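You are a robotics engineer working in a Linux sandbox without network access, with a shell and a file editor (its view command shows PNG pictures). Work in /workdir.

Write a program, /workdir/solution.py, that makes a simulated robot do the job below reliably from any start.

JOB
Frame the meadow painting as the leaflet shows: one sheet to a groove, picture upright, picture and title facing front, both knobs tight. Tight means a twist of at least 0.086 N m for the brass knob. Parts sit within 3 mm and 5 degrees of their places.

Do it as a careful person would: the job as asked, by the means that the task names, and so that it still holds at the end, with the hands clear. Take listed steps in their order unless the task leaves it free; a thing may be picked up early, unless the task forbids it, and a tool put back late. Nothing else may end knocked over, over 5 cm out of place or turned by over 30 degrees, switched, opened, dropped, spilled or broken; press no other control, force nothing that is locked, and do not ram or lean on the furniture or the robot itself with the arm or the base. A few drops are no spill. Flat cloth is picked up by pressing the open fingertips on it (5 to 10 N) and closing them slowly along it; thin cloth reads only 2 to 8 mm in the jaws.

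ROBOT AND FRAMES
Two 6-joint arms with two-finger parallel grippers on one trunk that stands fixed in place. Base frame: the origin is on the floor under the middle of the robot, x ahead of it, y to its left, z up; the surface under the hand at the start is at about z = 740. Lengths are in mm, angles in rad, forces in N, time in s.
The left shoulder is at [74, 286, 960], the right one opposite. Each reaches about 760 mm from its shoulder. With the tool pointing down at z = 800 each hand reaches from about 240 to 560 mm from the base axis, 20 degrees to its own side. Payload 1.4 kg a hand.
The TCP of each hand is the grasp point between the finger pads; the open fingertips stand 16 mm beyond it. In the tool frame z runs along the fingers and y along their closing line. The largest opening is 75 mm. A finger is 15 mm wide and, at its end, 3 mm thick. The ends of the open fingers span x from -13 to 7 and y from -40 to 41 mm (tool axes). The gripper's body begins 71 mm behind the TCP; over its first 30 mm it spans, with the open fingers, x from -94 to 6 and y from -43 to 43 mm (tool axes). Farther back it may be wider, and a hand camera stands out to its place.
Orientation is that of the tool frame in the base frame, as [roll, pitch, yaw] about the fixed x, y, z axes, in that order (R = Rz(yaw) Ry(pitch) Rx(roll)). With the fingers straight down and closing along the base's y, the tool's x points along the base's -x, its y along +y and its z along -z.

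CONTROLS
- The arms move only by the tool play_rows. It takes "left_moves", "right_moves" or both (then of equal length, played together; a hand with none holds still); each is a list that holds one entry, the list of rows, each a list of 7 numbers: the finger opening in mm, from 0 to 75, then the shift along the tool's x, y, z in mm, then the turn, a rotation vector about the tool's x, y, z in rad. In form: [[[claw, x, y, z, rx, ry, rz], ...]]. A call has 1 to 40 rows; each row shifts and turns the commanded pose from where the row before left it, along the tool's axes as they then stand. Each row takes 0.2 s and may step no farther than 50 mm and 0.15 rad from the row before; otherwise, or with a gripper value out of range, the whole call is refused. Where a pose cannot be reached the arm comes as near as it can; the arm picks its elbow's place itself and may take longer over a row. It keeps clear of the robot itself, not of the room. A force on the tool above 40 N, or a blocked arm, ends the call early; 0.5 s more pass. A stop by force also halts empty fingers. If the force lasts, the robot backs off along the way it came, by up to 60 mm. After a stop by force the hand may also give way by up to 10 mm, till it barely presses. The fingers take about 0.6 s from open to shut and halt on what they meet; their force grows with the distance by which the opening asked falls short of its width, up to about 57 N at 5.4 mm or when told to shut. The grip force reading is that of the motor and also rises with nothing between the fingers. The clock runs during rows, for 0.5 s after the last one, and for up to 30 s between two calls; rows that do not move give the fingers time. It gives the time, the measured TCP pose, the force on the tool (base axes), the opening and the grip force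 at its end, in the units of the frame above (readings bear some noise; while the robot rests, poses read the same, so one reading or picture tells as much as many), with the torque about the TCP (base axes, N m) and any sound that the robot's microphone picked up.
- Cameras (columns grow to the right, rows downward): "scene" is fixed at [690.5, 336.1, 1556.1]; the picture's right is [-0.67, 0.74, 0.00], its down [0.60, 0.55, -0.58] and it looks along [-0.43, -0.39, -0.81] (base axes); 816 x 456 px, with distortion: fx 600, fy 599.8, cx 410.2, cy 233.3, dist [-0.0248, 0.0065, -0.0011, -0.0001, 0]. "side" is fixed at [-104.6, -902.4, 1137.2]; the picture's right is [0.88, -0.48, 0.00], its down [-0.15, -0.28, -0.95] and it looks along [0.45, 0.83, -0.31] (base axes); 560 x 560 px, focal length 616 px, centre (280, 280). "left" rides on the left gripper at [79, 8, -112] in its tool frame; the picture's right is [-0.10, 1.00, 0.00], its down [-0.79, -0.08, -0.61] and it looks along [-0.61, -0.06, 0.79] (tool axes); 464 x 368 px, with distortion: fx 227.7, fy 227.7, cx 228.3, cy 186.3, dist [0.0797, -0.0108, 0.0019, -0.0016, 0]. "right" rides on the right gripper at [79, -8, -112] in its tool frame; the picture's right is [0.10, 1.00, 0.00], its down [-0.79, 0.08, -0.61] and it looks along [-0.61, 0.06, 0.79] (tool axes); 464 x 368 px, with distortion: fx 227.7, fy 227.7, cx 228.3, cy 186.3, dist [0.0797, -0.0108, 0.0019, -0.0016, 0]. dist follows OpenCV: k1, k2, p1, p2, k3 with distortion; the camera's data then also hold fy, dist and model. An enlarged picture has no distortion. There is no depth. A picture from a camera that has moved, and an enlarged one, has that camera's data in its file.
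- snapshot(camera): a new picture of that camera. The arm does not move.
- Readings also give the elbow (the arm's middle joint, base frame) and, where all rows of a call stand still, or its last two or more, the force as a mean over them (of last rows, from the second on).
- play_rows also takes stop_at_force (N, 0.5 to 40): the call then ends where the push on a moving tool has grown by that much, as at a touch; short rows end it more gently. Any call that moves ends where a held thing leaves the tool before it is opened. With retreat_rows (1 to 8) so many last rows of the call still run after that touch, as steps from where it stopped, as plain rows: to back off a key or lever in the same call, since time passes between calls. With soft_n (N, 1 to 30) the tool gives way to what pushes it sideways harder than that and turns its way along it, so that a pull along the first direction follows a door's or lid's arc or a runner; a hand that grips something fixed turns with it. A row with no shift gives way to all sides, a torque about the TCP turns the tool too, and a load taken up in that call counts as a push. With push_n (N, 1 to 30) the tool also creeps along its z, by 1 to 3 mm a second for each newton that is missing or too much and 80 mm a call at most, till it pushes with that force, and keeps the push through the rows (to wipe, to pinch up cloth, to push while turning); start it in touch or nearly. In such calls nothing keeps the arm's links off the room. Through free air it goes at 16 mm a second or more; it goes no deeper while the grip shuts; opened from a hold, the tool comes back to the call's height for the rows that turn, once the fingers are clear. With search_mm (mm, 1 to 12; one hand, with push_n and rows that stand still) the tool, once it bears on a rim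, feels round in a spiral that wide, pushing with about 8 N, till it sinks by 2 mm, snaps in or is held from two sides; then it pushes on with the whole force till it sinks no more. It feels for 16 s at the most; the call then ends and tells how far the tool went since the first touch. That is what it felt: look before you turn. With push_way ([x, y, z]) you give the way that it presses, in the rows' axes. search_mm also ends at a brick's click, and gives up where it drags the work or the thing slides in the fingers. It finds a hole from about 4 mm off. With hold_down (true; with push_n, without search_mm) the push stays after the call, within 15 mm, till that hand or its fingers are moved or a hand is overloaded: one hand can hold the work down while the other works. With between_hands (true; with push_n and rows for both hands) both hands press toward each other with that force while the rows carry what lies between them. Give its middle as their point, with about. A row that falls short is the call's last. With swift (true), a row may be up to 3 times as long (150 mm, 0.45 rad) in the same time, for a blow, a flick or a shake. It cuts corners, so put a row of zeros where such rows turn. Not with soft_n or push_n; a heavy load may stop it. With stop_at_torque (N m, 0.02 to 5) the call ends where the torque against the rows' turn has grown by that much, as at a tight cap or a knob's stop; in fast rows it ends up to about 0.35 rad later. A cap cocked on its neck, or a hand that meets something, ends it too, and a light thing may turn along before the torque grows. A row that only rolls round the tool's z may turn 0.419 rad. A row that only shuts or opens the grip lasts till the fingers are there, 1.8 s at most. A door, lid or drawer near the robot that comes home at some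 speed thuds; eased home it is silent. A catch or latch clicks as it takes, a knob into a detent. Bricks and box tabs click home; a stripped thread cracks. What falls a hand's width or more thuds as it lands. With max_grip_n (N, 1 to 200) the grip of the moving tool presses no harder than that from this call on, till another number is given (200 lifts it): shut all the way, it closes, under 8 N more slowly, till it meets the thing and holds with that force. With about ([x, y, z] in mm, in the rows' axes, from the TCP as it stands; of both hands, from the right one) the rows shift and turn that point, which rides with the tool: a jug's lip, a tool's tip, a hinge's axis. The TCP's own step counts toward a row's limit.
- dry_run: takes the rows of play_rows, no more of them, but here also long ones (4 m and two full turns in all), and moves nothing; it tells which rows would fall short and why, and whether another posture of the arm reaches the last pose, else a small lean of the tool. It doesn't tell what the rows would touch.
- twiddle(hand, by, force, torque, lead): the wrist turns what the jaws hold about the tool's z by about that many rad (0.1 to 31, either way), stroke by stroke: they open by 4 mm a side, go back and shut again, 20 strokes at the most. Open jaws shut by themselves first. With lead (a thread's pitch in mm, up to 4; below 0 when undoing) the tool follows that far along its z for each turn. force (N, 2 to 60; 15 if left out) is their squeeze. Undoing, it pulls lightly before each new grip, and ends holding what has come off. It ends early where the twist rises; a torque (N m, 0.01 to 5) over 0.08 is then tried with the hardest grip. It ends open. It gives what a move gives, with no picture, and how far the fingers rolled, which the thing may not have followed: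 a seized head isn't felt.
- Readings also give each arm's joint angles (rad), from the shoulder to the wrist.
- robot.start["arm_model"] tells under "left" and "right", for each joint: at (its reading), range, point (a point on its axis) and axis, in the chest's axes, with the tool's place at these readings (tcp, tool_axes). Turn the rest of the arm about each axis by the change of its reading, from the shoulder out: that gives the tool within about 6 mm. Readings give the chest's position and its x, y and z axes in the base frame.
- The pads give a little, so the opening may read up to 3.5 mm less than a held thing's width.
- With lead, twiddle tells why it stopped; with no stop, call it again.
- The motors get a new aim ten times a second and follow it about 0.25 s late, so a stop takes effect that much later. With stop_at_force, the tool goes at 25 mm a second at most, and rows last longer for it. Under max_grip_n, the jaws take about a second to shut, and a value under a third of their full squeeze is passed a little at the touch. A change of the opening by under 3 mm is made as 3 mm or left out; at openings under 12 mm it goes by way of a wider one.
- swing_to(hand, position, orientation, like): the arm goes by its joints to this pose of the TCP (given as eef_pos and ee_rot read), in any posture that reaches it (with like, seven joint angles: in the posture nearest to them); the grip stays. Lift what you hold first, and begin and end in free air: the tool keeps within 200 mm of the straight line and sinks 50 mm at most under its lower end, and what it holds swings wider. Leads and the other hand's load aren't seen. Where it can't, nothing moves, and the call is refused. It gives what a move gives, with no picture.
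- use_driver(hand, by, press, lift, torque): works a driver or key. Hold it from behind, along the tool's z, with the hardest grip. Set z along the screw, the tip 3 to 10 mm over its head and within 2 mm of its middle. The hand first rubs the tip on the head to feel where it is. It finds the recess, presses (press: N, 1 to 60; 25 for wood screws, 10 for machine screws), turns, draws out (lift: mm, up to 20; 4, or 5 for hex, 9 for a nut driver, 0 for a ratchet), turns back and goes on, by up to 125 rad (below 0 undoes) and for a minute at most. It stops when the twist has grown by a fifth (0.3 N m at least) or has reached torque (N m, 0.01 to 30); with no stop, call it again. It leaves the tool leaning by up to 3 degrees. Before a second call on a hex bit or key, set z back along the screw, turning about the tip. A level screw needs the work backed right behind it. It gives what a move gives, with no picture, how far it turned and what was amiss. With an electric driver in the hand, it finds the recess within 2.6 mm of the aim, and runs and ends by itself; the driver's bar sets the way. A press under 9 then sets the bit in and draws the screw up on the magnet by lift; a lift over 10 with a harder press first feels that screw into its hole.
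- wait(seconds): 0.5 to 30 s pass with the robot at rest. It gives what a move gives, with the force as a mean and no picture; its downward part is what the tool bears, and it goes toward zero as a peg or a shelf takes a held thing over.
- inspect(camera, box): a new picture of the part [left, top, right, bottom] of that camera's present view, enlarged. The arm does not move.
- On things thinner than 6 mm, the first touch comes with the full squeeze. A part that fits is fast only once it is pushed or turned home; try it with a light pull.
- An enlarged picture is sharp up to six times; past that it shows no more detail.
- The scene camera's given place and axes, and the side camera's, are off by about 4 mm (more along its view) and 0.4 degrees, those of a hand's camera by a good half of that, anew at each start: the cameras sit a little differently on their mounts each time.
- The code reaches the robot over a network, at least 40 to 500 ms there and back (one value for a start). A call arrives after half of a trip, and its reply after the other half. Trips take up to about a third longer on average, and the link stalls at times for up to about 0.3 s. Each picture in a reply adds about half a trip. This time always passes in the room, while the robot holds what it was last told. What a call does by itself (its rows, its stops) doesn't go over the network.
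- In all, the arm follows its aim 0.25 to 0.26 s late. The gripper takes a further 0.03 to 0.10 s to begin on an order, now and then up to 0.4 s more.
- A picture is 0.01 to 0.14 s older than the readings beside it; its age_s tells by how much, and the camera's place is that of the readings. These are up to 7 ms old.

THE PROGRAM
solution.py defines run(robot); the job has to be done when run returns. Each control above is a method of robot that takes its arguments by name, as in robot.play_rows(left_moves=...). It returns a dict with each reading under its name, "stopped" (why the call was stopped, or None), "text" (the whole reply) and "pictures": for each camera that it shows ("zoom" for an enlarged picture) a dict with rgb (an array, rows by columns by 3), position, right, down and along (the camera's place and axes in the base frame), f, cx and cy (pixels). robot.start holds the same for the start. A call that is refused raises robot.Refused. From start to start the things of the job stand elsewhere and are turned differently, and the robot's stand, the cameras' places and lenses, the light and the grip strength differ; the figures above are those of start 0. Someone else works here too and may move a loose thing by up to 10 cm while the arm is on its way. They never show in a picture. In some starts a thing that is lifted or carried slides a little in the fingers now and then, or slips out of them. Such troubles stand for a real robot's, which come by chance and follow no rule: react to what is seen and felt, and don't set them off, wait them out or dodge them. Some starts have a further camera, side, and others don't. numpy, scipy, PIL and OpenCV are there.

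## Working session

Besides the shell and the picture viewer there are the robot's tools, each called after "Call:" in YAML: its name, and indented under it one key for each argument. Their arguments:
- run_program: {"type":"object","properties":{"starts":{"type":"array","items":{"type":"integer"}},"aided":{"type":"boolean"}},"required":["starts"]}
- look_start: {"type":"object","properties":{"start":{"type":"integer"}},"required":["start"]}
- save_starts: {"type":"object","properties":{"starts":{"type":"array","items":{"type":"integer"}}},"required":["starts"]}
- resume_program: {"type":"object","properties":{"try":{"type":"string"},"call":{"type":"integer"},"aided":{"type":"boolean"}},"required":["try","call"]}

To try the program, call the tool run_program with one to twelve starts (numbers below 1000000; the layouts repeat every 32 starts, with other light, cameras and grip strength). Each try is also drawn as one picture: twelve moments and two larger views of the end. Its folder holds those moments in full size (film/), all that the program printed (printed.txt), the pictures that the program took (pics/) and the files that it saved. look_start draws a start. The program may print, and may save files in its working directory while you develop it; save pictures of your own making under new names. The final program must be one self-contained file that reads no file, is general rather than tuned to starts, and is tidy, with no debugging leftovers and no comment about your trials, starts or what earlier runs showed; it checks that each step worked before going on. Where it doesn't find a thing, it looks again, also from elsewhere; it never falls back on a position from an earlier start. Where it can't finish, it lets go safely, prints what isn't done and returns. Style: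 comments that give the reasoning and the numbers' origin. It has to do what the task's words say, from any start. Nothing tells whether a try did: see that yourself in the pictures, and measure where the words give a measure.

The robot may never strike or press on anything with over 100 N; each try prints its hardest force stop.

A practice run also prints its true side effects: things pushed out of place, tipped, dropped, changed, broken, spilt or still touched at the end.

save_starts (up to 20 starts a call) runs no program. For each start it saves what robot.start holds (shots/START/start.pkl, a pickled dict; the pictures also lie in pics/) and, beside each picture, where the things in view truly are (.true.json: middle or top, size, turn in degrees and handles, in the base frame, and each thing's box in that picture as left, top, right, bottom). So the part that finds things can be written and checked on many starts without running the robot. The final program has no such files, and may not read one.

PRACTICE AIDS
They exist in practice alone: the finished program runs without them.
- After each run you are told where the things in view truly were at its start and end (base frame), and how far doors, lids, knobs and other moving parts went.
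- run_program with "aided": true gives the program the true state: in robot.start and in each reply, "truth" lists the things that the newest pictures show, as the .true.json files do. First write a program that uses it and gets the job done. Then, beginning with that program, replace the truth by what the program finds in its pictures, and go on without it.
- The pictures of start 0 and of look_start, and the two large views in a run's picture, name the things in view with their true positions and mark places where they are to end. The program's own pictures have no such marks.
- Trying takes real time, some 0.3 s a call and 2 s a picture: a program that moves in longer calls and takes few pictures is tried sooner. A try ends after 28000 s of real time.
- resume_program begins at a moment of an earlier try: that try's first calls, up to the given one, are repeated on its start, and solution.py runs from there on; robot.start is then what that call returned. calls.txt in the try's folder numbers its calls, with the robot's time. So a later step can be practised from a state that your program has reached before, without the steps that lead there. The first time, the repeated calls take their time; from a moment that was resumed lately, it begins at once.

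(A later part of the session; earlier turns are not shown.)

```bash
cd /workdir; cat dev/src/b_shapes.py dev/src/c_wscan.py; cat dev/reg.py dev/off.py dev/logic.py
```

```text
# ---------------------------------------------------------------------------
# The kit, measured in enlarged pictures. All bodies have x toward the back of
# the frame, y to its left and z up.
# ---------------------------------------------------------------------------

TABLE_Z = 740.0
FOOT_Z, BOARD_Z, RACK_Z = 762.0, 761.0, 749.0  # top faces, which hold the origins of these three
FRAME_X = 14.0  # plane of the frame on the foot
POST_Y = 64.0
POST_HEIGHT, STUD_HEIGHT = 157.0, 28.0
POST_TENON, RAIL_TENON, TITLE_TENON = 16.0, 10.0, 8.0
RAIL_LENGTH = 100.6
RAIL_FLOOR = 14.0  # the sheets stand on the floor of the bottom rail's channel
GROOVE_PITCH, GROOVE_WIDTH = 6.2, 3.1
SHEET_WIDTH, SHEET_HEIGHT = 112.0, 148.0
TOP_HEIGHT = 20.0
THREAD, PITCH = 4.6, 0.8  # a knob slides down its stud to this height; from there on it is screwed
SHEETS = ["backing board", "meadow painting", "window mount", "clear pane"]  # from the rear groove to the front one
POSTS, KNOBS = ["first upright", "second upright"], ["first knob", "second knob"]


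def foot_shape():
    shape = Shape().box(span(0, 96), span(0, 190), (-20, 0))
    for side in (-1, 1):
        shape.rim(span(FRAME_X, 22.8), span(side * POST_Y, 12.8), 0)
    return shape.rim(span(FRAME_X, 10.8), span(0, 60.8), 0).rim(span(-29, 8.8), span(0, 40.8), 0)


def board_shape():
    shape = Shape().box(span(0, 190), span(0, 260), (-20.7, 0))
    return shape.rim(span(0, 8.8), span(85, 40.8), 0).rim(span(45, 10.8), span(-65, 60.8), 0)


def rack_shape():
    shape = Shape().box(span(0, 160), span(0, 280), (-8, 0))
    for x, y, side in itertools.product((-50, 52), (-70, 70), (-1, 1)):
        shape.box(span(x + side * 5.5, 8), span(y, 80), (0, 22))
    return shape


def post_shape():
    """Origin on the shoulder above the tenon; the grooves face +y."""
    shape, top = Shape(), POST_HEIGHT
    shape.block((-16, 16), (-7, 7), (0, top)).tenon(11, 6, POST_TENON)
    shape.rod(0, 0, (top, top + STUD_HEIGHT - 1), 2.4).rim((-16, 16), (-7, 7), top)
    shape.line((-16, 13, 0), (-16, -7, 0), (16, -7, 0), (16, 13, 0))
    walls = [-16] + [k * GROOVE_PITCH + s * GROOVE_WIDTH / 2 for k in (-1.5, -0.5, 0.5, 1.5) for s in (-1, 1)] + [16]
    for a, b in zip(walls[::2], walls[1::2]):
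        # The last 4 mm of each rib are bevelled as a lead-in for the sheets.
        shape.block((a, b), (7, 13), (0, top - 2)).line((a, 13, 0), (b, 13, 0))
    for x in walls:
        # One rib looks like the next, so in full length they would outvote the edges that tell them apart.
        shape.line((x, 13, top - 4), (x, 13, 0 if abs(x) == 16 else top - 30))
    return shape.line((-16, -7, 0), (-16, -7, top)).line((16, -7, 0), (16, -7, top))


def rail_shape():
    """Origin on the shoulder above the tenon."""
    ys = span(0, RAIL_LENGTH)
    half = [(16, 0), (16, 20), (11.7, 20), (11.7, RAIL_FLOOR)]
    shape = Shape().profile(half + [(-x, z) for x, z in half[::-1]], ys).tenon(5, 30, RAIL_TENON)
    return shape.block((-16, 16), ys, (0, RAIL_FLOOR)).block((-16, -11.7), ys, (0, 20)).block((11.7, 16), ys, (0, 20))


def top_shape():
    """Origin under the middle. The channel for the sheets is on the underside, out of sight."""
    shape = Shape().box(span(0, 32), span(0, 142), (0, TOP_HEIGHT))
    return shape.ring(0, -POST_Y, TOP_HEIGHT, 3.15, 8).ring(0, POST_Y, TOP_HEIGHT, 3.15, 8)


def title_shape():
    """Origin on the shoulder above the tenon; the plate is on the sloping face."""
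    section, ys = [(-8, 0), (8, 0), (8, 16), (0, 16), (-8, 2)], span(0, 68)
    shape = Shape().profile(section, ys).solid([(x, y, z) for x, z in section for y in ys])
    low, high = (-7.5, 3.5), (-1.1, 14.8)
    shape.line(*[(x, y, z) for (x, z), y in ((low, -31), (low, 31), (high, 31), (high, -31), (low, -31))])
    return shape.tenon(4, 20, TITLE_TENON)


def knob_shape():
    """Origin under the middle: a knurled collar with a ball on it."""
    return Shape().rod(0, 0, (1.5, 10), 8.9).ring(0, 0, 10, 8.9).ball((0, 0, 15.3), 6.3)


def sheet_shape(side=0.0, end=0.0, window=False):
    """Origin under the middle of the lower edge. A picture or a window may leave borders of these widths."""
    xs, ys, zs = (-1, 1), span(0, SHEET_WIDTH), (0, SHEET_HEIGHT)
    shape, (a, b), (c, d) = Shape().box(xs, ys, zs), span(0, SHEET_WIDTH - 2 * side), (end, SHEET_HEIGHT - end)
    for x in xs[:bool(side) + window]:
        shape.line((x, a, c), (x, b, c), (x, b, d), (x, a, d), (x, a, c))
    if window:
        shape.opaque = (Shape().block(xs, (ys[0], a), zs).block(xs, (b, ys[1]), zs)
                        .block(xs, ys, (0, c)).block(xs, ys, (d, SHEET_HEIGHT)).solids)
    return shape


def leaflet_shape():
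    """Origin under the lower edge of its sheet, which leans back by 30 degrees on a stand with two ribs."""
    shape = Shape().line((0, -210, 1), (153, -210, 265), (153, 210, 265), (0, 210, 1)).rim((0, 193), (-210, 210), 1)
    shape.solid([(x + back, y, z) for x, z in ((0, 0), (153, 265)) for y in (-210, 210) for back in (0, 2)])
    for rib in (-126, 126):
        shape.line((5, rib, 1), (183, rib, 1), (123, rib, 210))
        shape.solid([(x, y, z) for x, z in ((2, 0), (183, 0), (123, 210)) for y in span(rib, 2)])
    return shape


# The slab that the arms stand on, the mast behind them, and the table.
SURROUNDINGS = (Shape().block((-80, 166), span(0, 870), (795, 864)).block((-100, 30), span(0, 120), (860, 1800))
                .block((0, 2000), span(0, 3000), (TABLE_Z - 300, TABLE_Z)))

SHAPES = {"leaflet": leaflet_shape(), "foot": foot_shape(), "board": board_shape(), "rack": rack_shape(),
          "bottom rail": rail_shape(), "top rail": top_shape(), "title block": title_shape(),
          **dict.fromkeys(POSTS, post_shape()), **dict.fromkeys(KNOBS, knob_shape()),
          **dict(zip(SHEETS, [sheet_shape(), sheet_shape(8, 10), sheet_shape(12, 16, True), sheet_shape(3, 3, True)]))}

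FAINT = ["board", "rack", *SHEETS, *KNOBS]  # pale, clear or shiny: a good part of their edges may not show

# Where the board and the rack keep their parts.
STORED = {POSTS[0]: ("board", shift(62, 85)), POSTS[1]: ("board", shift(62, 15)),
          KNOBS[0]: ("board", shift(-62, 105)), KNOBS[1]: ("board", shift(-62, 60)),
          "top rail": ("board", shift(-58, -45)),
          **{name: ("rack", shift(x, y)) for name, (x, y) in zip(SHEETS, [(52, -70), (52, 70), (-50, -70), (-50, 70)])}}
# The board has slots for these two as well, but they mostly lie about.
SLOTS = {"bottom rail": ("board", shift(45, -65)), "title block": ("board", shift(0, 85))}


# A finger is a wedge with a straight edge at x = 6. Its sections: z, the x of the slanting edge, thickness.
FINGER = np.array([(16, -6, 3), (-8, -26, 6), (-26, -44, 10), (-42, -66, 16), (-56, -95, 21), (-71, -95, 21)], float)


@functools.lru_cache(maxsize=None)
def hand_shape(opening):
    """The hand without its camera, in the tool's frame; measured in side views."""
    shape = Shape()
    for side in (-1, 1):
        for pair in zip(FINGER, FINGER[1:]):
            shape.solid([(x, side * (opening / 2 + y), z) for z, far, thick in pair
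                         for x, y in ((6, 0), (6, thick), (far, 0), (far, min(thick, 3 + thick / 3)))])
    shape.block((-95, 6), (-42, 42), (-93, -64)).block((-96, -73), (-14, 14), (-110, -93))
    return shape.rod(-44, 0, (-198, -93), 30)


# ---------------------------------------------------------------------------
# Seeking a body that may be anywhere
# ---------------------------------------------------------------------------

SIGHTS = unit(np.random.default_rng(0).standard_normal((400, 3)))  # about 10 degrees apart


@functools.lru_cache(maxsize=None)
def sketches(shape, count=72):
    """For each of the sights, points spread over the edges that show from there, and those edges' directions."""
    random, found = np.random.default_rng(0), []
    for sight in SIGHTS:
        eye = shape.corners.mean(axis=0) + 700 * sight
        edges = shape.outline(eye)
        ways = edges[:, 1] - edges[:, 0]
        ends = np.r_[0, np.linalg.norm(np.cross(ways, sight), axis=1).cumsum()]
        part, edge = np.modf(np.interp(np.linspace(0, ends[-1], 6 * count + 2)[1:-1], ends, np.arange(len(ends))))
        points, ways = edges[edge.astype(int), 0] + part[:, None] * ways[edge.astype(int)], ways[edge.astype(int)]
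        shown = np.r_[np.flatnonzero(~shape.hides(points, eye)), 0]
        pick = random.permutation(shown[np.linspace(0, len(shown) - 1, count, endpoint=False).astype(int)])
        found.append(np.r_[points[pick], unit(ways[pick])])
    return np.array(found, np.float32).reshape(len(SIGHTS), 2, count, 3)


@functools.lru_cache(maxsize=None)
def rests(shape):
    """The poses in which a body lies still on level ground, with its middle over the origin."""
    hull, middle, found = ConvexHull(shape.corners), (shape.corners.min(axis=0) + shape.corners.max(axis=0)) / 2, []
    for plane in np.unique(hull.equations.round(3), axis=0):
        down = unit(plane[:3] + 1e-6)
        pose = frame(rot(unit(np.cross(down, -Z)) * np.arccos(-down[2]))) @ shift(*-middle)
        corners = carry(pose, shape.corners)
        base = corners[corners[:, 2] < corners[:, 2].min() + 0.1, :2]
        # It tips over if its middle is not well above that face, or is high above a small one.
        if ConvexHull(base, qhull_options="QJ").equations[:, 2].max() < 0.2 * corners[:, 2].min():
            found.append(shift(z=-corners[:, 2].min()) @ pose)
    return np.array(found)


def leanings(shape):
    """The poses in which a body lies with one end or side up on the board, the foot or the like."""
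    poses = np.array([turn(axis, angle) @ pose for axis in (X, Y) for angle in (-14, 14) for pose in rests(shape)])
    poses[:, :3, 3] -= carry(poses, [shape.corners.mean(axis=0)])[:, 0] * (1, 1, 0)
    poses[:, 2, 3] -= carry(poses, shape.corners)[..., 2].min(axis=1)
    return poses


def likeness(picture, shape, poses, blur, count=None):
    """For each pose, the share of the body's edges that have one of the picture's within about `blur` mm."""
    if len(poses) > 4000:
        return np.concatenate([likeness(picture, shape, part, blur, count)
                               for part in np.array_split(poses, len(poses) // 3000 + 1)])
    seen = (inv(picture.pose) @ poses).astype(np.float32)
    middles = carry(seen, [shape.corners.mean(axis=0)])
    sketch = sketches(shape)[((-middles @ seen[:, :3, :3])[:, 0] @ SIGHTS.T).argmax(axis=1), :, :count]
    turned = np.ascontiguousarray(np.moveaxis(sketch @ np.swapaxes(seen[:, None, :3, :3], -1, -2), (1, 3), (0, 1)))
    (x, y, z), (dx, dy, dz) = turned[0] + seen[:, :3, 3].T[..., None], turned[1]
    z = np.maximum(z, 1)
    u, v = (w / z * float(picture.f) + float(middle) for w, middle in zip((x, y), picture.middle))
    width = np.maximum(blur * picture.f / np.maximum(middles[..., 2], 1), 1.2).astype(np.float32)
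    return picture.nearness(u, v, np.arctan2(x * dz - z * dx, z * dy - y * dz), width).mean(axis=1)


def scan(pictures, shape, guesses, step, keep=4):
    """The most likely places of a body, best first, from guesses about `step` mm apart. It is kept at their heights."""
    def ranked(poses, *how):
        return poses[np.argsort(-sum(likeness(picture, shape, poses, *how) for picture in pictures))]

    def busy(picture):
        """Most guesses lie on the bare table, with no edge anywhere near their middles."""
        seen = carry(inv(picture.pose), guesses[:, :3, :3] @ middle + guesses[:, :3, 3])
        u, v = np.clip(picture.pixels(seen) + 1.5, 0, picture.size + 1).astype(int).T
        return picture.distances.min(axis=0)[v, u] < np.minimum((2 + radius / 5) * picture.f / seen[:, 2], 250)

    random, middle = np.random.default_rng(0), shape.corners.mean(axis=0)
    radius = np.linalg.norm(shape.corners - middle, axis=1).max()
    poses = guesses[np.any([busy(picture) for picture in pictures], axis=0)]
    if not len(poses):
        return []
    poses = ranked(poses, 0.7 * step, 20)[:6000]
    for blur, rivals in zip(step * np.array([0.7, 0.5, 0.35, 0.22, 0.14]), (150, 80, 40, 20, keep)):
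        poses = ranked(poses, blur)
        # Guesses that are nearly alike count once, so that rival solutions stay alive.
        marks, best = carry(poses, middle + radius * np.eye(3)).reshape(-1, 9), []
        left = np.arange(len(poses))
        while len(left) and len(best) < rivals:
            best.append(poses[left[0]])
            left = left[np.abs(marks[left] - marks[left[0]]).max(axis=1) > 1.5 * step]
        poses = np.repeat(best, 6000 // len(best), axis=0)
        noise = random.standard_normal((len(poses), 3)) * blur * random.uniform(0, 1.2, (len(poses), 1))
        pivots = carry(poses, [middle])[:, 0]
        turns = rot(noise[:, 2:] * Z / radius * 1.5)
        poses = frame(turns, pivots + noise * (1, 1, 0) - np.einsum("nij,nj->ni", turns, pivots)) @ poses
    return best
# regression of Worker.match on logged looks of aided runs: python dev/reg.py 'code' RUN:START[:from:to] ...
exec(open('dev/off.py').read())
exec(open('dev/hooks.py').read().split("_TR={};")[1].split('class Counter')[0].replace('_NOW={}','_NOW={};_TR={}'))
exec(sys.argv[1]);E=[];t0=time.time();rng=np.random.default_rng(1)
for a in sys.argv[2:]:
    r,s,*lim=a.split(':');lo,hi=map(int,lim) if lim else (0,999)
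    for f in sorted(glob.glob(rundir(r,s)+'/L*.pkl')):
        k=int(f[-7:-4])
        if not lo<=k<=hi: continue
        W,views,doubts,_NOW=load_look(r,s,k);name=next(iter(views[0].bodies))
        if 'foot' not in views[0].bodies or name=='foot' or not _NOW: continue
        doubts=globals().get('tweak',lambda W,d:d)(W,doubts)
        fit=W.match(views,doubts)
        for n in fit.free:
            if n in HANDS: W.arms[n].slack=rigid(fit[n]@inv(fit.prior[n])@W.arms[n].slack)
            elif n in W.poses: W.poses[n]=fit[n]
        e=truth_err(W,name)
        if not e: continue
        v=np.array(e[4:e.index(']')].split(),float);E.append(v)
        if np.abs(v).max()>globals().get('LIM',2.1): print(a,k,e,show(fit)[:150])
E=np.array(E);print(len(E),'median',np.median(E,0),'rms',np.sqrt((np.minimum(E**2,4)).mean(0)),f'{time.time()-t0:.0f}s')
# offline harness: exec(open('dev/off.py').read())
import glob,os
os.environ['OPENBLAS_NUM_THREADS']=os.environ['OMP_NUM_THREADS']='1'
for _f in sorted(glob.glob('/workdir/dev/src/[a-z]_*.py'))+['/workdir/dev/dv.py']: exec(compile(open(_f).read(),_f,'exec'))
class Fake:
    class Refused(Exception): pass
    def __init__(s,n):
        s.start=pickle.load(open(f'/workdir/shots/{n}/start.pkl','rb'));s.W=None;s.calls=0;s.rows=0
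    def play_rows(s,left_moves=None,right_moves=None,**k):
        r={'stopped':None};s.calls+=1
        for h,m in(('left',left_moves),('right',right_moves)):
            a=s.W.arms[h];T=a.aim;w=a.claw
            for row in (m[0] if m else []):
                assert np.linalg.norm(row[1:4])<=50 and np.linalg.norm(row[4:])<=0.15,row
                s.rows+=1;T=T@twist(np.array(row[1:]))
            r.update({h+'_eef_pos':T[:3,3],h+'_ee_rot':Rotation.from_matrix(T[:3,:3]).as_euler('xyz'),h+'_gripper_width':w,h+'_contact_force':[0,0,0],h+'_ft_torque':[0,0,0],h+'_grip_force':0})
        return r
def rundir(r,s): return sorted(glob.glob(f'/workdir/runs/*{r}_start{s}'))[-1]
def load_look(r,s,k):
    """-> W, views, doubts, truth"""
    d,doubts,pics,now=pickle.load(open(f'{rundir(r,s)}/L{k:03d}.pkl','rb'));W=set_state(d,None);views=[]
    keep={h:(a.joints,a.slack) for h,a in W.arms.items()}
    for p in pics:
        T=p['pose'];P=Picture(dict(rgb=cv2.imdecode(p['png'],1),f=p['f'],cx=p['middle'][0]+.5,cy=p['middle'][1]+.5,position=T[:3,3],right=T[:3,0],down=T[:3,1],along=T[:3,2]))
        cam,names,eye,arms=p['how']
        for h,(j,sl) in arms.items(): W.arms[h].joints,W.arms[h].slack=j,sl
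        views.append(W.view(cam,P,names,eye));views[-1].how=p["how"]
    for h,(j,sl) in keep.items(): W.arms[h].joints,W.arms[h].slack=j,sl
    return W,views,doubts,now
LEAF={2:(153,10,-12),3:(115,-27,-19),5:(140,52,3),9:(151,4,10),16:(147,14,3)}
def planned(n):
    R=Fake(n);T=all_truth(n);W=truth_bench(Fitter(R),T);R.W=W;W.lost.clear()
    if n in LEAF: x,y,a=LEAF[n];W.put('leaflet',W.pose('foot')@level(x,y,TABLE_Z-FOOT_Z,a))
    for a in W.arms.values(): a.joints=a.goal=a.inverse(PARKED[a.hand])[0];a.aim=PARKED[a.hand]
    g=W.foot_goal()
    if not unhandy(W.pose('foot'))<max(unhandy(g)+.5,1): W.put('foot',g)
    return W
# whole job on a perfect kinematic robot without vision: python dev/logic.py N...
exec(open('dev/off.py').read())
import traceback
class Dry(Fitter):
    def explore(s): pass
    def look(s,*a,**k): pass
    def measure(s,*a): pass
    def locate(s,n): s.lost.discard(n)
    def close_on(s,arm,name,g): s.robot.width[arm.hand]=g.widths[0]-.8;super().close_on(arm,name,g)
    def knob_gap(s,arm,name): s.robot.width[arm.hand]=17;s.poses[name][2,3]=max(TOP_Z,s.poses[name][2,3]-1.5);return s.poses[name][2,3]-TOP_Z
    def above(s,name): return max(super().above(name),0)
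for _n in('take','hand_over','set_down','fit_part','screw','withdraw'):
    def f(s,*a,_n=_n):
        s.robot.steps.append(_n[:4]+''.join(':'+(x.hand[0] if isinstance(x,Arm) else sh(x)) for x in a if isinstance(x,(Arm,str))));return getattr(Fitter,_n)(s,*a)
    setattr(Dry,_n,f)
class Fake2(Fake):
    def play_rows(s,**k):
        r=super().play_rows(**k)
        for h,a in s.W.arms.items():
            if a.claw==0: r[h+'_gripper_width']=s.width[h];r[h+'_ft_torque']=[0,0,.2]
        return r
for n in map(int,sys.argv[1:]):
    R=Fake2(n);R.steps=[];R.width=dict(left=18,right=18);W=truth_bench(Dry(R),all_truth(n));R.W=W;W.lost.clear();t=time.time()
    if n in LEAF: x,y,a=LEAF[n];W.put('leaflet',W.pose('foot')@level(x,y,TABLE_Z-FOOT_Z,a))
    try:
        for a in W.arms.values(): W.park(a)
        W.work();[W.finish(a) for a in W.arms.values()];res='OK'+str(W.undone())
    except Exception as e: res='FAIL '+(str(e) if isinstance(e,Trouble) else traceback.format_exc()[-700:])
    print(n,res,f'{time.time()-t:.0f}s calls {R.calls} rows {R.rows}',' '.join(x for x in R.steps if x[:4] not in('take','fit_','scre')),flush=True)
```

```bash
cd /workdir; cat dev/t_k.py; grep -n "def \|^class " dev/src/a_geom.py; grep -n "def " dev/dv.py; cat dev/sum.sh dev/tr.sh dev/mk.sh; cp -r dev/src dev/src_032
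```

```text
exec(open('dev/off.py').read())
import re
C=[]
for f in glob.glob('runs/03[012]_start*/trace.txt'):
    last=None;L=open(f).read().split('\n')
    for i,l in enumerate(L):
        m=re.match(r'  L(\d+)',l)
        if m: last=int(m[1])
        m=re.match(r'TROUBLE Trouble: the (.*) did not go in',l)
        if m:
            d,*_=pickle.load(open(f.replace('trace.txt',f'L{last:03d}.pkl'),'rb'));W=set_state(d,None);n=m[1];a=W.arms[W.holder[n]];q=a.joints
            p=carry(W.poses[n],np.mean(SPOTS[n],axis=0))
            J=np.array([(carry(a.forward(q+1e-4*e),p)-carry(a.forward(q),p))/1e-4/1000 for e in np.eye(6)]).T
            C.append((f[5:-10],n,J,q-a.inverse(a.aim)[0]))
def res(z,full=False):
    K=np.r_[80,80,80,np.exp(z)];out=[];Fs=[]
    for _,_,J,dq in C:
        A=J.T/K[:,None];F=np.linalg.lstsq(np.r_[A/.004,np.eye(3)/3],np.r_[dq/.004,0,0,3/3],rcond=None)[0];out.append((A@F-dq)/DEG);Fs.append(F)
    return (np.array(out),Fs,K) if full else np.ravel(out)
z=least_squares(res,np.log([10,10,10])).x;o,Fs,K=res(z,True);print(K.round(1),o.std(0).round(2))
for K2 in ([80,80,80,40,10,10],[80,80,80,10,10,10],[80,80,80,20,10,10]): print(K2,res(np.log(K2[3:])).std().round(3))
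for (r,n,J,dq),F in zip(C,Fs):
    c=J@(J.T/K[:,None]);print(r,n,(dq/DEG).round(2),'F',F.round(1),'drift',(c[:2,2]/c[2,2]).round(2),'mm/N',(np.diag(c)*1000).round(1))
21:def rot(vector):
27:def rotvec(matrix):
31:def frame(rotation=np.eye(3), position=(0, 0, 0)):
37:def shift(x=0.0, y=0.0, z=0.0):
41:def turn(axis, degrees):
45:def inv(pose):
50:def twist(six):
54:def untwist(pose):
58:def rigid(pose):
63:def carry(pose, points):
69:def unit(vector):
73:def heading(pose):
78:def lean(pose):
83:def level(x, y, z, degrees=0.0):
87:def apart(a, b):
93:def blend(a, b, part):
98:def spread(mm, degrees):
103:class Balls:
106:    def __init__(self, middles, radii):
109:    def hides(self, points, eye, grow=0.0):
115:class Shape:
118:    def __init__(self):
123:    def bound(self):
127:    def solid(self, points):
133:    def join(self, other, pose):
140:    def line(self, *points):
144:    def block(self, xs, ys, zs):
147:    def box(self, xs, ys, zs):
154:    def rim(self, xs, ys, z):
158:    def tenon(self, x, y, depth, chamfer=1.5):
164:    def profile(self, outline, ys):
172:    def ring(self, x, y, z, radius, sides=16):
178:    def rod(self, x, y, zs, radius):
183:    def ball(self, middle, radius):
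188:    def outline(self, eye):
205:    def hides(self, points, eye, grow=-0.15):
218:    def gap(self, points):
227:    def beads(self, spacing=12):
234:def span(middle, size):
5:def overlay(view,poses,scale=1,text='',col=None):
14:def mont(ims,out='m0.png',cols=3,w=None):
21:def rpose(r,h): return frame(Rotation.from_euler('xyz',r[h+'_ee_rot']).as_matrix(), r[h+'_eef_pos'])
22:def six(T): s=untwist(T); return np.r_[s[:3],s[3:]/DEG]
23:def tpose(t,dz=0): return level(t['centre'][0],t['centre'][1],t['centre'][2]+dz,t['yaw']+90)
24:def sh(n): return {'first upright':'u1','second upright':'u2','first knob':'k1','second knob':'k2','left':'L','right':'R'}.get(n,n.split()[0] if not n.startswith('picture') else 'p'+n[-1])
25:def vec(v,d=1): return str(np.round(v,d).tolist()).replace(', ',' ').replace('-0.0','0').replace('0.0 ','0 ').replace('0.0]','0]')
26:def show(fit,every=False):
28:def fit_image(fit,tag='',scale=1.5):
31:def get_state(W):
35:def blank(cls,d):
37:def set_state(d,robot,cls=None):
42:def true_world(tr):
48:def all_truth(n):
53:def truth_bench(B,tr):
#!/bin/bash
for d in /workdir/runs/$1_start*; do echo -n "== ${d##*_}: "; grep -E "STATE|FAILED|MOVED|REFOUND|STOP|SOUND|TROUBLE|^hand_over|^set_down|^find|^line_up.*True" $d/trace.txt | cut -c1-${2:-120} | sed -E 's/STATE //;s/ call / /;s/^hand_over.*/HO/;s/^set_down.*/SD/;s/^line_up.*/RETRY/' | tr '\n' ';' ; echo; done
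#!/bin/bash
# tr.sh RUN START from-pattern nlines [width]
f=$(ls -d /workdir/runs/*$1_start$2|tail -1)/trace.txt
awk -v p="$3" '$0~p{f=1} f' $f | grep -v "^  sight" | head -${4:-40} | cut -c1-${5:-210}
#!/bin/bash
# mk.sh [runX|-] [RUN:START:CALL ...]   (several states may be embedded; the matching one is used)
cd /workdir; r=$1; shift; [ "$r" = "-" ] && r=
cat dev/src/[a-z]_*.py dev/dv.py dev/hooks.py ${r:+dev/$r.py} > solution.py
[ -n "$1" ] && python -c "
import base64,zlib,sys,glob
def f(a):
    r,s,c=a.split(':');return base64.b64encode(zlib.compress(open(sorted(glob.glob(f'runs/*{r}*start{s}/state_{c}.pkl')+glob.glob(f'runs/*{r}*start{s}_*/state_{c}.pkl'))[-1],'rb').read()))
print('STATE='+repr([f(a) for a in sys.argv[1:]]))" "$@" >> solution.py
python -m py_compile solution.py
```

```bash
cd /workdir; . dev/env; python dev/t_k.py; sed -n 24,41p dev/dv.py; grep -h -B1 -A6 "^insert" runs/032_start1/trace.txt | cut -c1-150 | grep -v "^  L" | tail -42
```

```text
[80. 80. 80.  0.  6. 11.] [0.1  0.17 0.31 0.   0.02 0.19]
[80, 80, 80, 40, 10, 10] 0.31
[80, 80, 80, 10, 10, 10] 0.208
[80, 80, 80, 20, 10, 10] 0.247
030_start15 title block [ 0.24 -1.43 -0.34  1.69  0.86  0.15] F [-3.9 -0.5  6.6] drift [1.59 0.95] mm/N [1167334.4  415874.8  461495. ]
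030_start15 title block [ 0.05 -0.85  0.14  0.64  0.17 -0.02] F [-2.3 -0.2  3.8] drift [1.57 0.97] mm/N [1145927.3  434062.6  463579.6]
032_start14 title block [ 0.05 -0.65 -0.72  0.33  1.18 -0.35] F [-1.6  0.8  3.2] drift [ 1.32 -1.32] mm/N [770168.7 772698.9 443137.1]
032_start8 second upright [-0.2  -0.35 -0.64  0.89  0.    0.15] F [-0.1  0.   1.8] drift [ 19.98 -11.57] mm/N [3700325.5 1239880.     9265.2]
032_start8 second upright [-0.26 -0.47 -0.41  0.61 -0.07  0.13] F [-0.1  0.   1.7] drift [ 18.38 -10.64] mm/N [3703885.6 1240846.5   10965.9]
032_start8 second upright [-0.22 -0.19 -1.08  1.29  0.38  0.01] F [-0.   0.1  2. ] drift [ 20.44 -12.01] mm/N [3675292.8 1268190.1    8795.7]
031_start4 title block [ 0.31 -1.   -0.34  1.19  1.11 -0.45] F [-2.3  0.9  4.8] drift [ 1.5  -1.43] mm/N [873391.3 796864.  387345.5]
032_start0 second knob [ 0.01 -0.76 -0.29 -0.09 -0.03 -0.13] F [-0.4 -0.1  2.2] drift [4.17 2.72] mm/N [1409332.3  598113.9   80987.9]
032_start1 second knob [-0.15 -0.51  0.23 -0.19 -0.35 -0.14] F [-0.1 -0.3  1. ] drift [3.33 2.22] mm/N [1285623.2  570552.   115762.3]
032_start1 title block [ 0.22 -1.04 -0.23  0.08  1.01 -0.32] F [-2.2 -0.6  4.2] drift [1.49 1.57] mm/N [761586.5 842324.8 342488.2]
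032_start3 first upright [-0.11 -0.58 -0.53  1.3  -0.69 -0.12] F [-0.2  0.1  2.3] drift [19.3  10.42] mm/N [3783385.2 1104129.    10157.4]
032_start3 first upright [-0.03 -0.68 -0.29  1.07 -0.47 -0.29] F [-0.1  0.   2.2] drift [17.84  9.71] mm/N [3776059.7 1118106.4   11865.4]
def sh(n): return {'first upright':'u1','second upright':'u2','first knob':'k1','second knob':'k2','left':'L','right':'R'}.get(n,n.split()[0] if not n.startswith('picture') else 'p'+n[-1])
def vec(v,d=1): return str(np.round(v,d).tolist()).replace(', ',' ').replace('-0.0','0').replace('0.0 ','0 ').replace('0.0]','0]')
def show(fit,every=False):
    return ' '.join([f"{sh(n)}:{fit.count[n]}/{fit.support(n):.2f}" for n in fit.count if fit.count[n] or n==fit.bodies[0]]+[f"{sh(n)}{vec(six(inv(fit.prior[n])@fit[n]))}" for n in fit.free if every or n in(fit.bodies[0],'foot')])
def fit_image(fit,tag='',scale=1.5):
    ims=[overlay(v,fit.poses(),scale*368/v.picture.rgb.shape[0],tag) for v in fit.views];h=max(i.shape[0] for i in ims)
    return np.hstack([np.pad(i,((0,h-i.shape[0]),(0,0),(0,0))) for i in ims])
def get_state(W):
    d={k:v for k,v in W.__dict__.items() if k not in('robot','reply')};d['arms']={h:a.__dict__ for h,a in W.arms.items()}
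    d['lenses']={h:a.__dict__ for h,a in W.lenses.items()}
    d['grasp']={k:(g.tools,g.widths,g.costs,g.fits) for k,g in W.grasp.items()};return d
def blank(cls,d):
    o=cls.__new__(cls);o.__dict__.update(d);return o
def set_state(d,robot,cls=None):
    d=dict(d);d['arms']={h:blank(Arm,{'ahead':[],**a}) for h,a in d['arms'].items()}
    d['grasp']={k:Grasps(*v) for k,v in d['grasp'].items()}
    if 'lenses' in d: d['lenses']={h:blank(Lens,a) for h,a in d['lenses'].items()}
    return blank(cls or Fitter,{'failures':0,'tight':set(),'refuted':{n:[] for n in SHAPES},**d,'robot':robot,'reply':robot and robot.start})
  above 7.04
--
    at top [2.3 -3.4 40.9 0.1 0.1 -0.3] err[-0.3 -0.5 -0.1] tilt0/0 c514
insert right top rail  c514
  settle 0.70 [0 -0.3 -2.0] trim [0.4 1.8 1.8] c519
    at top [0.2 0.4 32.4 -0.3 0.3 -0.4] err[-0.6 -0.8 -0.6] tilt0/0 c523
  above 21.44
  above 21.44
--
    at k1 [1.2 -1.3 21.5 -1.8 -0.3 -2.0] err[-0.2 0.2 0.3] tilt2/0 c551
insert right first knob  c551
  settle 0.70 [0.3 0 -0.8] trim [0 0 0] c552
    at k1 [-0.6 1.6 11.2 -0.4 0.1 1.6] err[-0.2 -0.4 0] tilt0/1 c556
  settle 0.70 [0.1 -0.7 -0.3] trim [0.6 1.0 -0.1] c560
  above 4.89
  above 4.89
--
    at k2 [-1.7 1.6 19.6 -1.6 -0.1 -0.1] err[1.0 0.6 -0.6] tilt2/1 c693
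insert right second knob  c693
  settle 0.70 [0.3 0.6 -0.2] trim [0.6 -0.3 2.4] c695
    at k2 [-1.2 0.4 10.9 -0.7 0.3 0] err[1.4 1.1 -0.3] tilt1/2 c698
  settle 0.70 [0.1 -0.1 0.7] trim [0.5 1.2 2.3] c701
  above 7.91
  above 7.95
--
    at k2 [-2.3 0.9 13.5 -0.3 0.8 0.2] err[0.2 0.6 -1.7] tilt1/2 c716
insert right second knob  c716
  settle 0.70 [-0.4 0.1 -0.8] trim [0.9 0.2 2.1] c720
    at k2 [1.6 -0.4 12.9 -0.3 0.4 -0.1] err[0.8 0 -0.3] tilt0/2 c727
  settle 0.70 [0.5 -1.0 -5.6] trim [0.2 2.3 3.2] c732
--
    at title [2.7 -4.1 22.7 -0.2 0.3 0.2] err[0.5 0 0.7] tilt0/1 c934
insert right title block  c934
  settle 0.70 [0.5 -1.0 0.5] trim [0.2 -0.5 -2.5] c939
    at title [-0.7 1.8 10.5 0.2 0.1 0] err[0.3 1.0 0.5] tilt0/1 c943
  settle 0.70 [0.3 -0.6 0] trim [0.2 -0.5 -2.5] c944
--
    at title [0.1 -1.1 17.9 -0.1 0.3 0] err[0.1 0.2 -0.1] tilt0/1 c972
insert right title block  c972
  settle 0.70 [0.7 0.1 -0.2] trim [-1.0 -1.0 -2.4] c976
    at title [-0.9 1.6 8.4 0.4 15.0 1.1] err[1.1 2.8 -0.7] tilt15/1 c984
  settle 0.70 [-0.4 -0.1 0.5] trim [0.7 0.3 -1.8] c989
```

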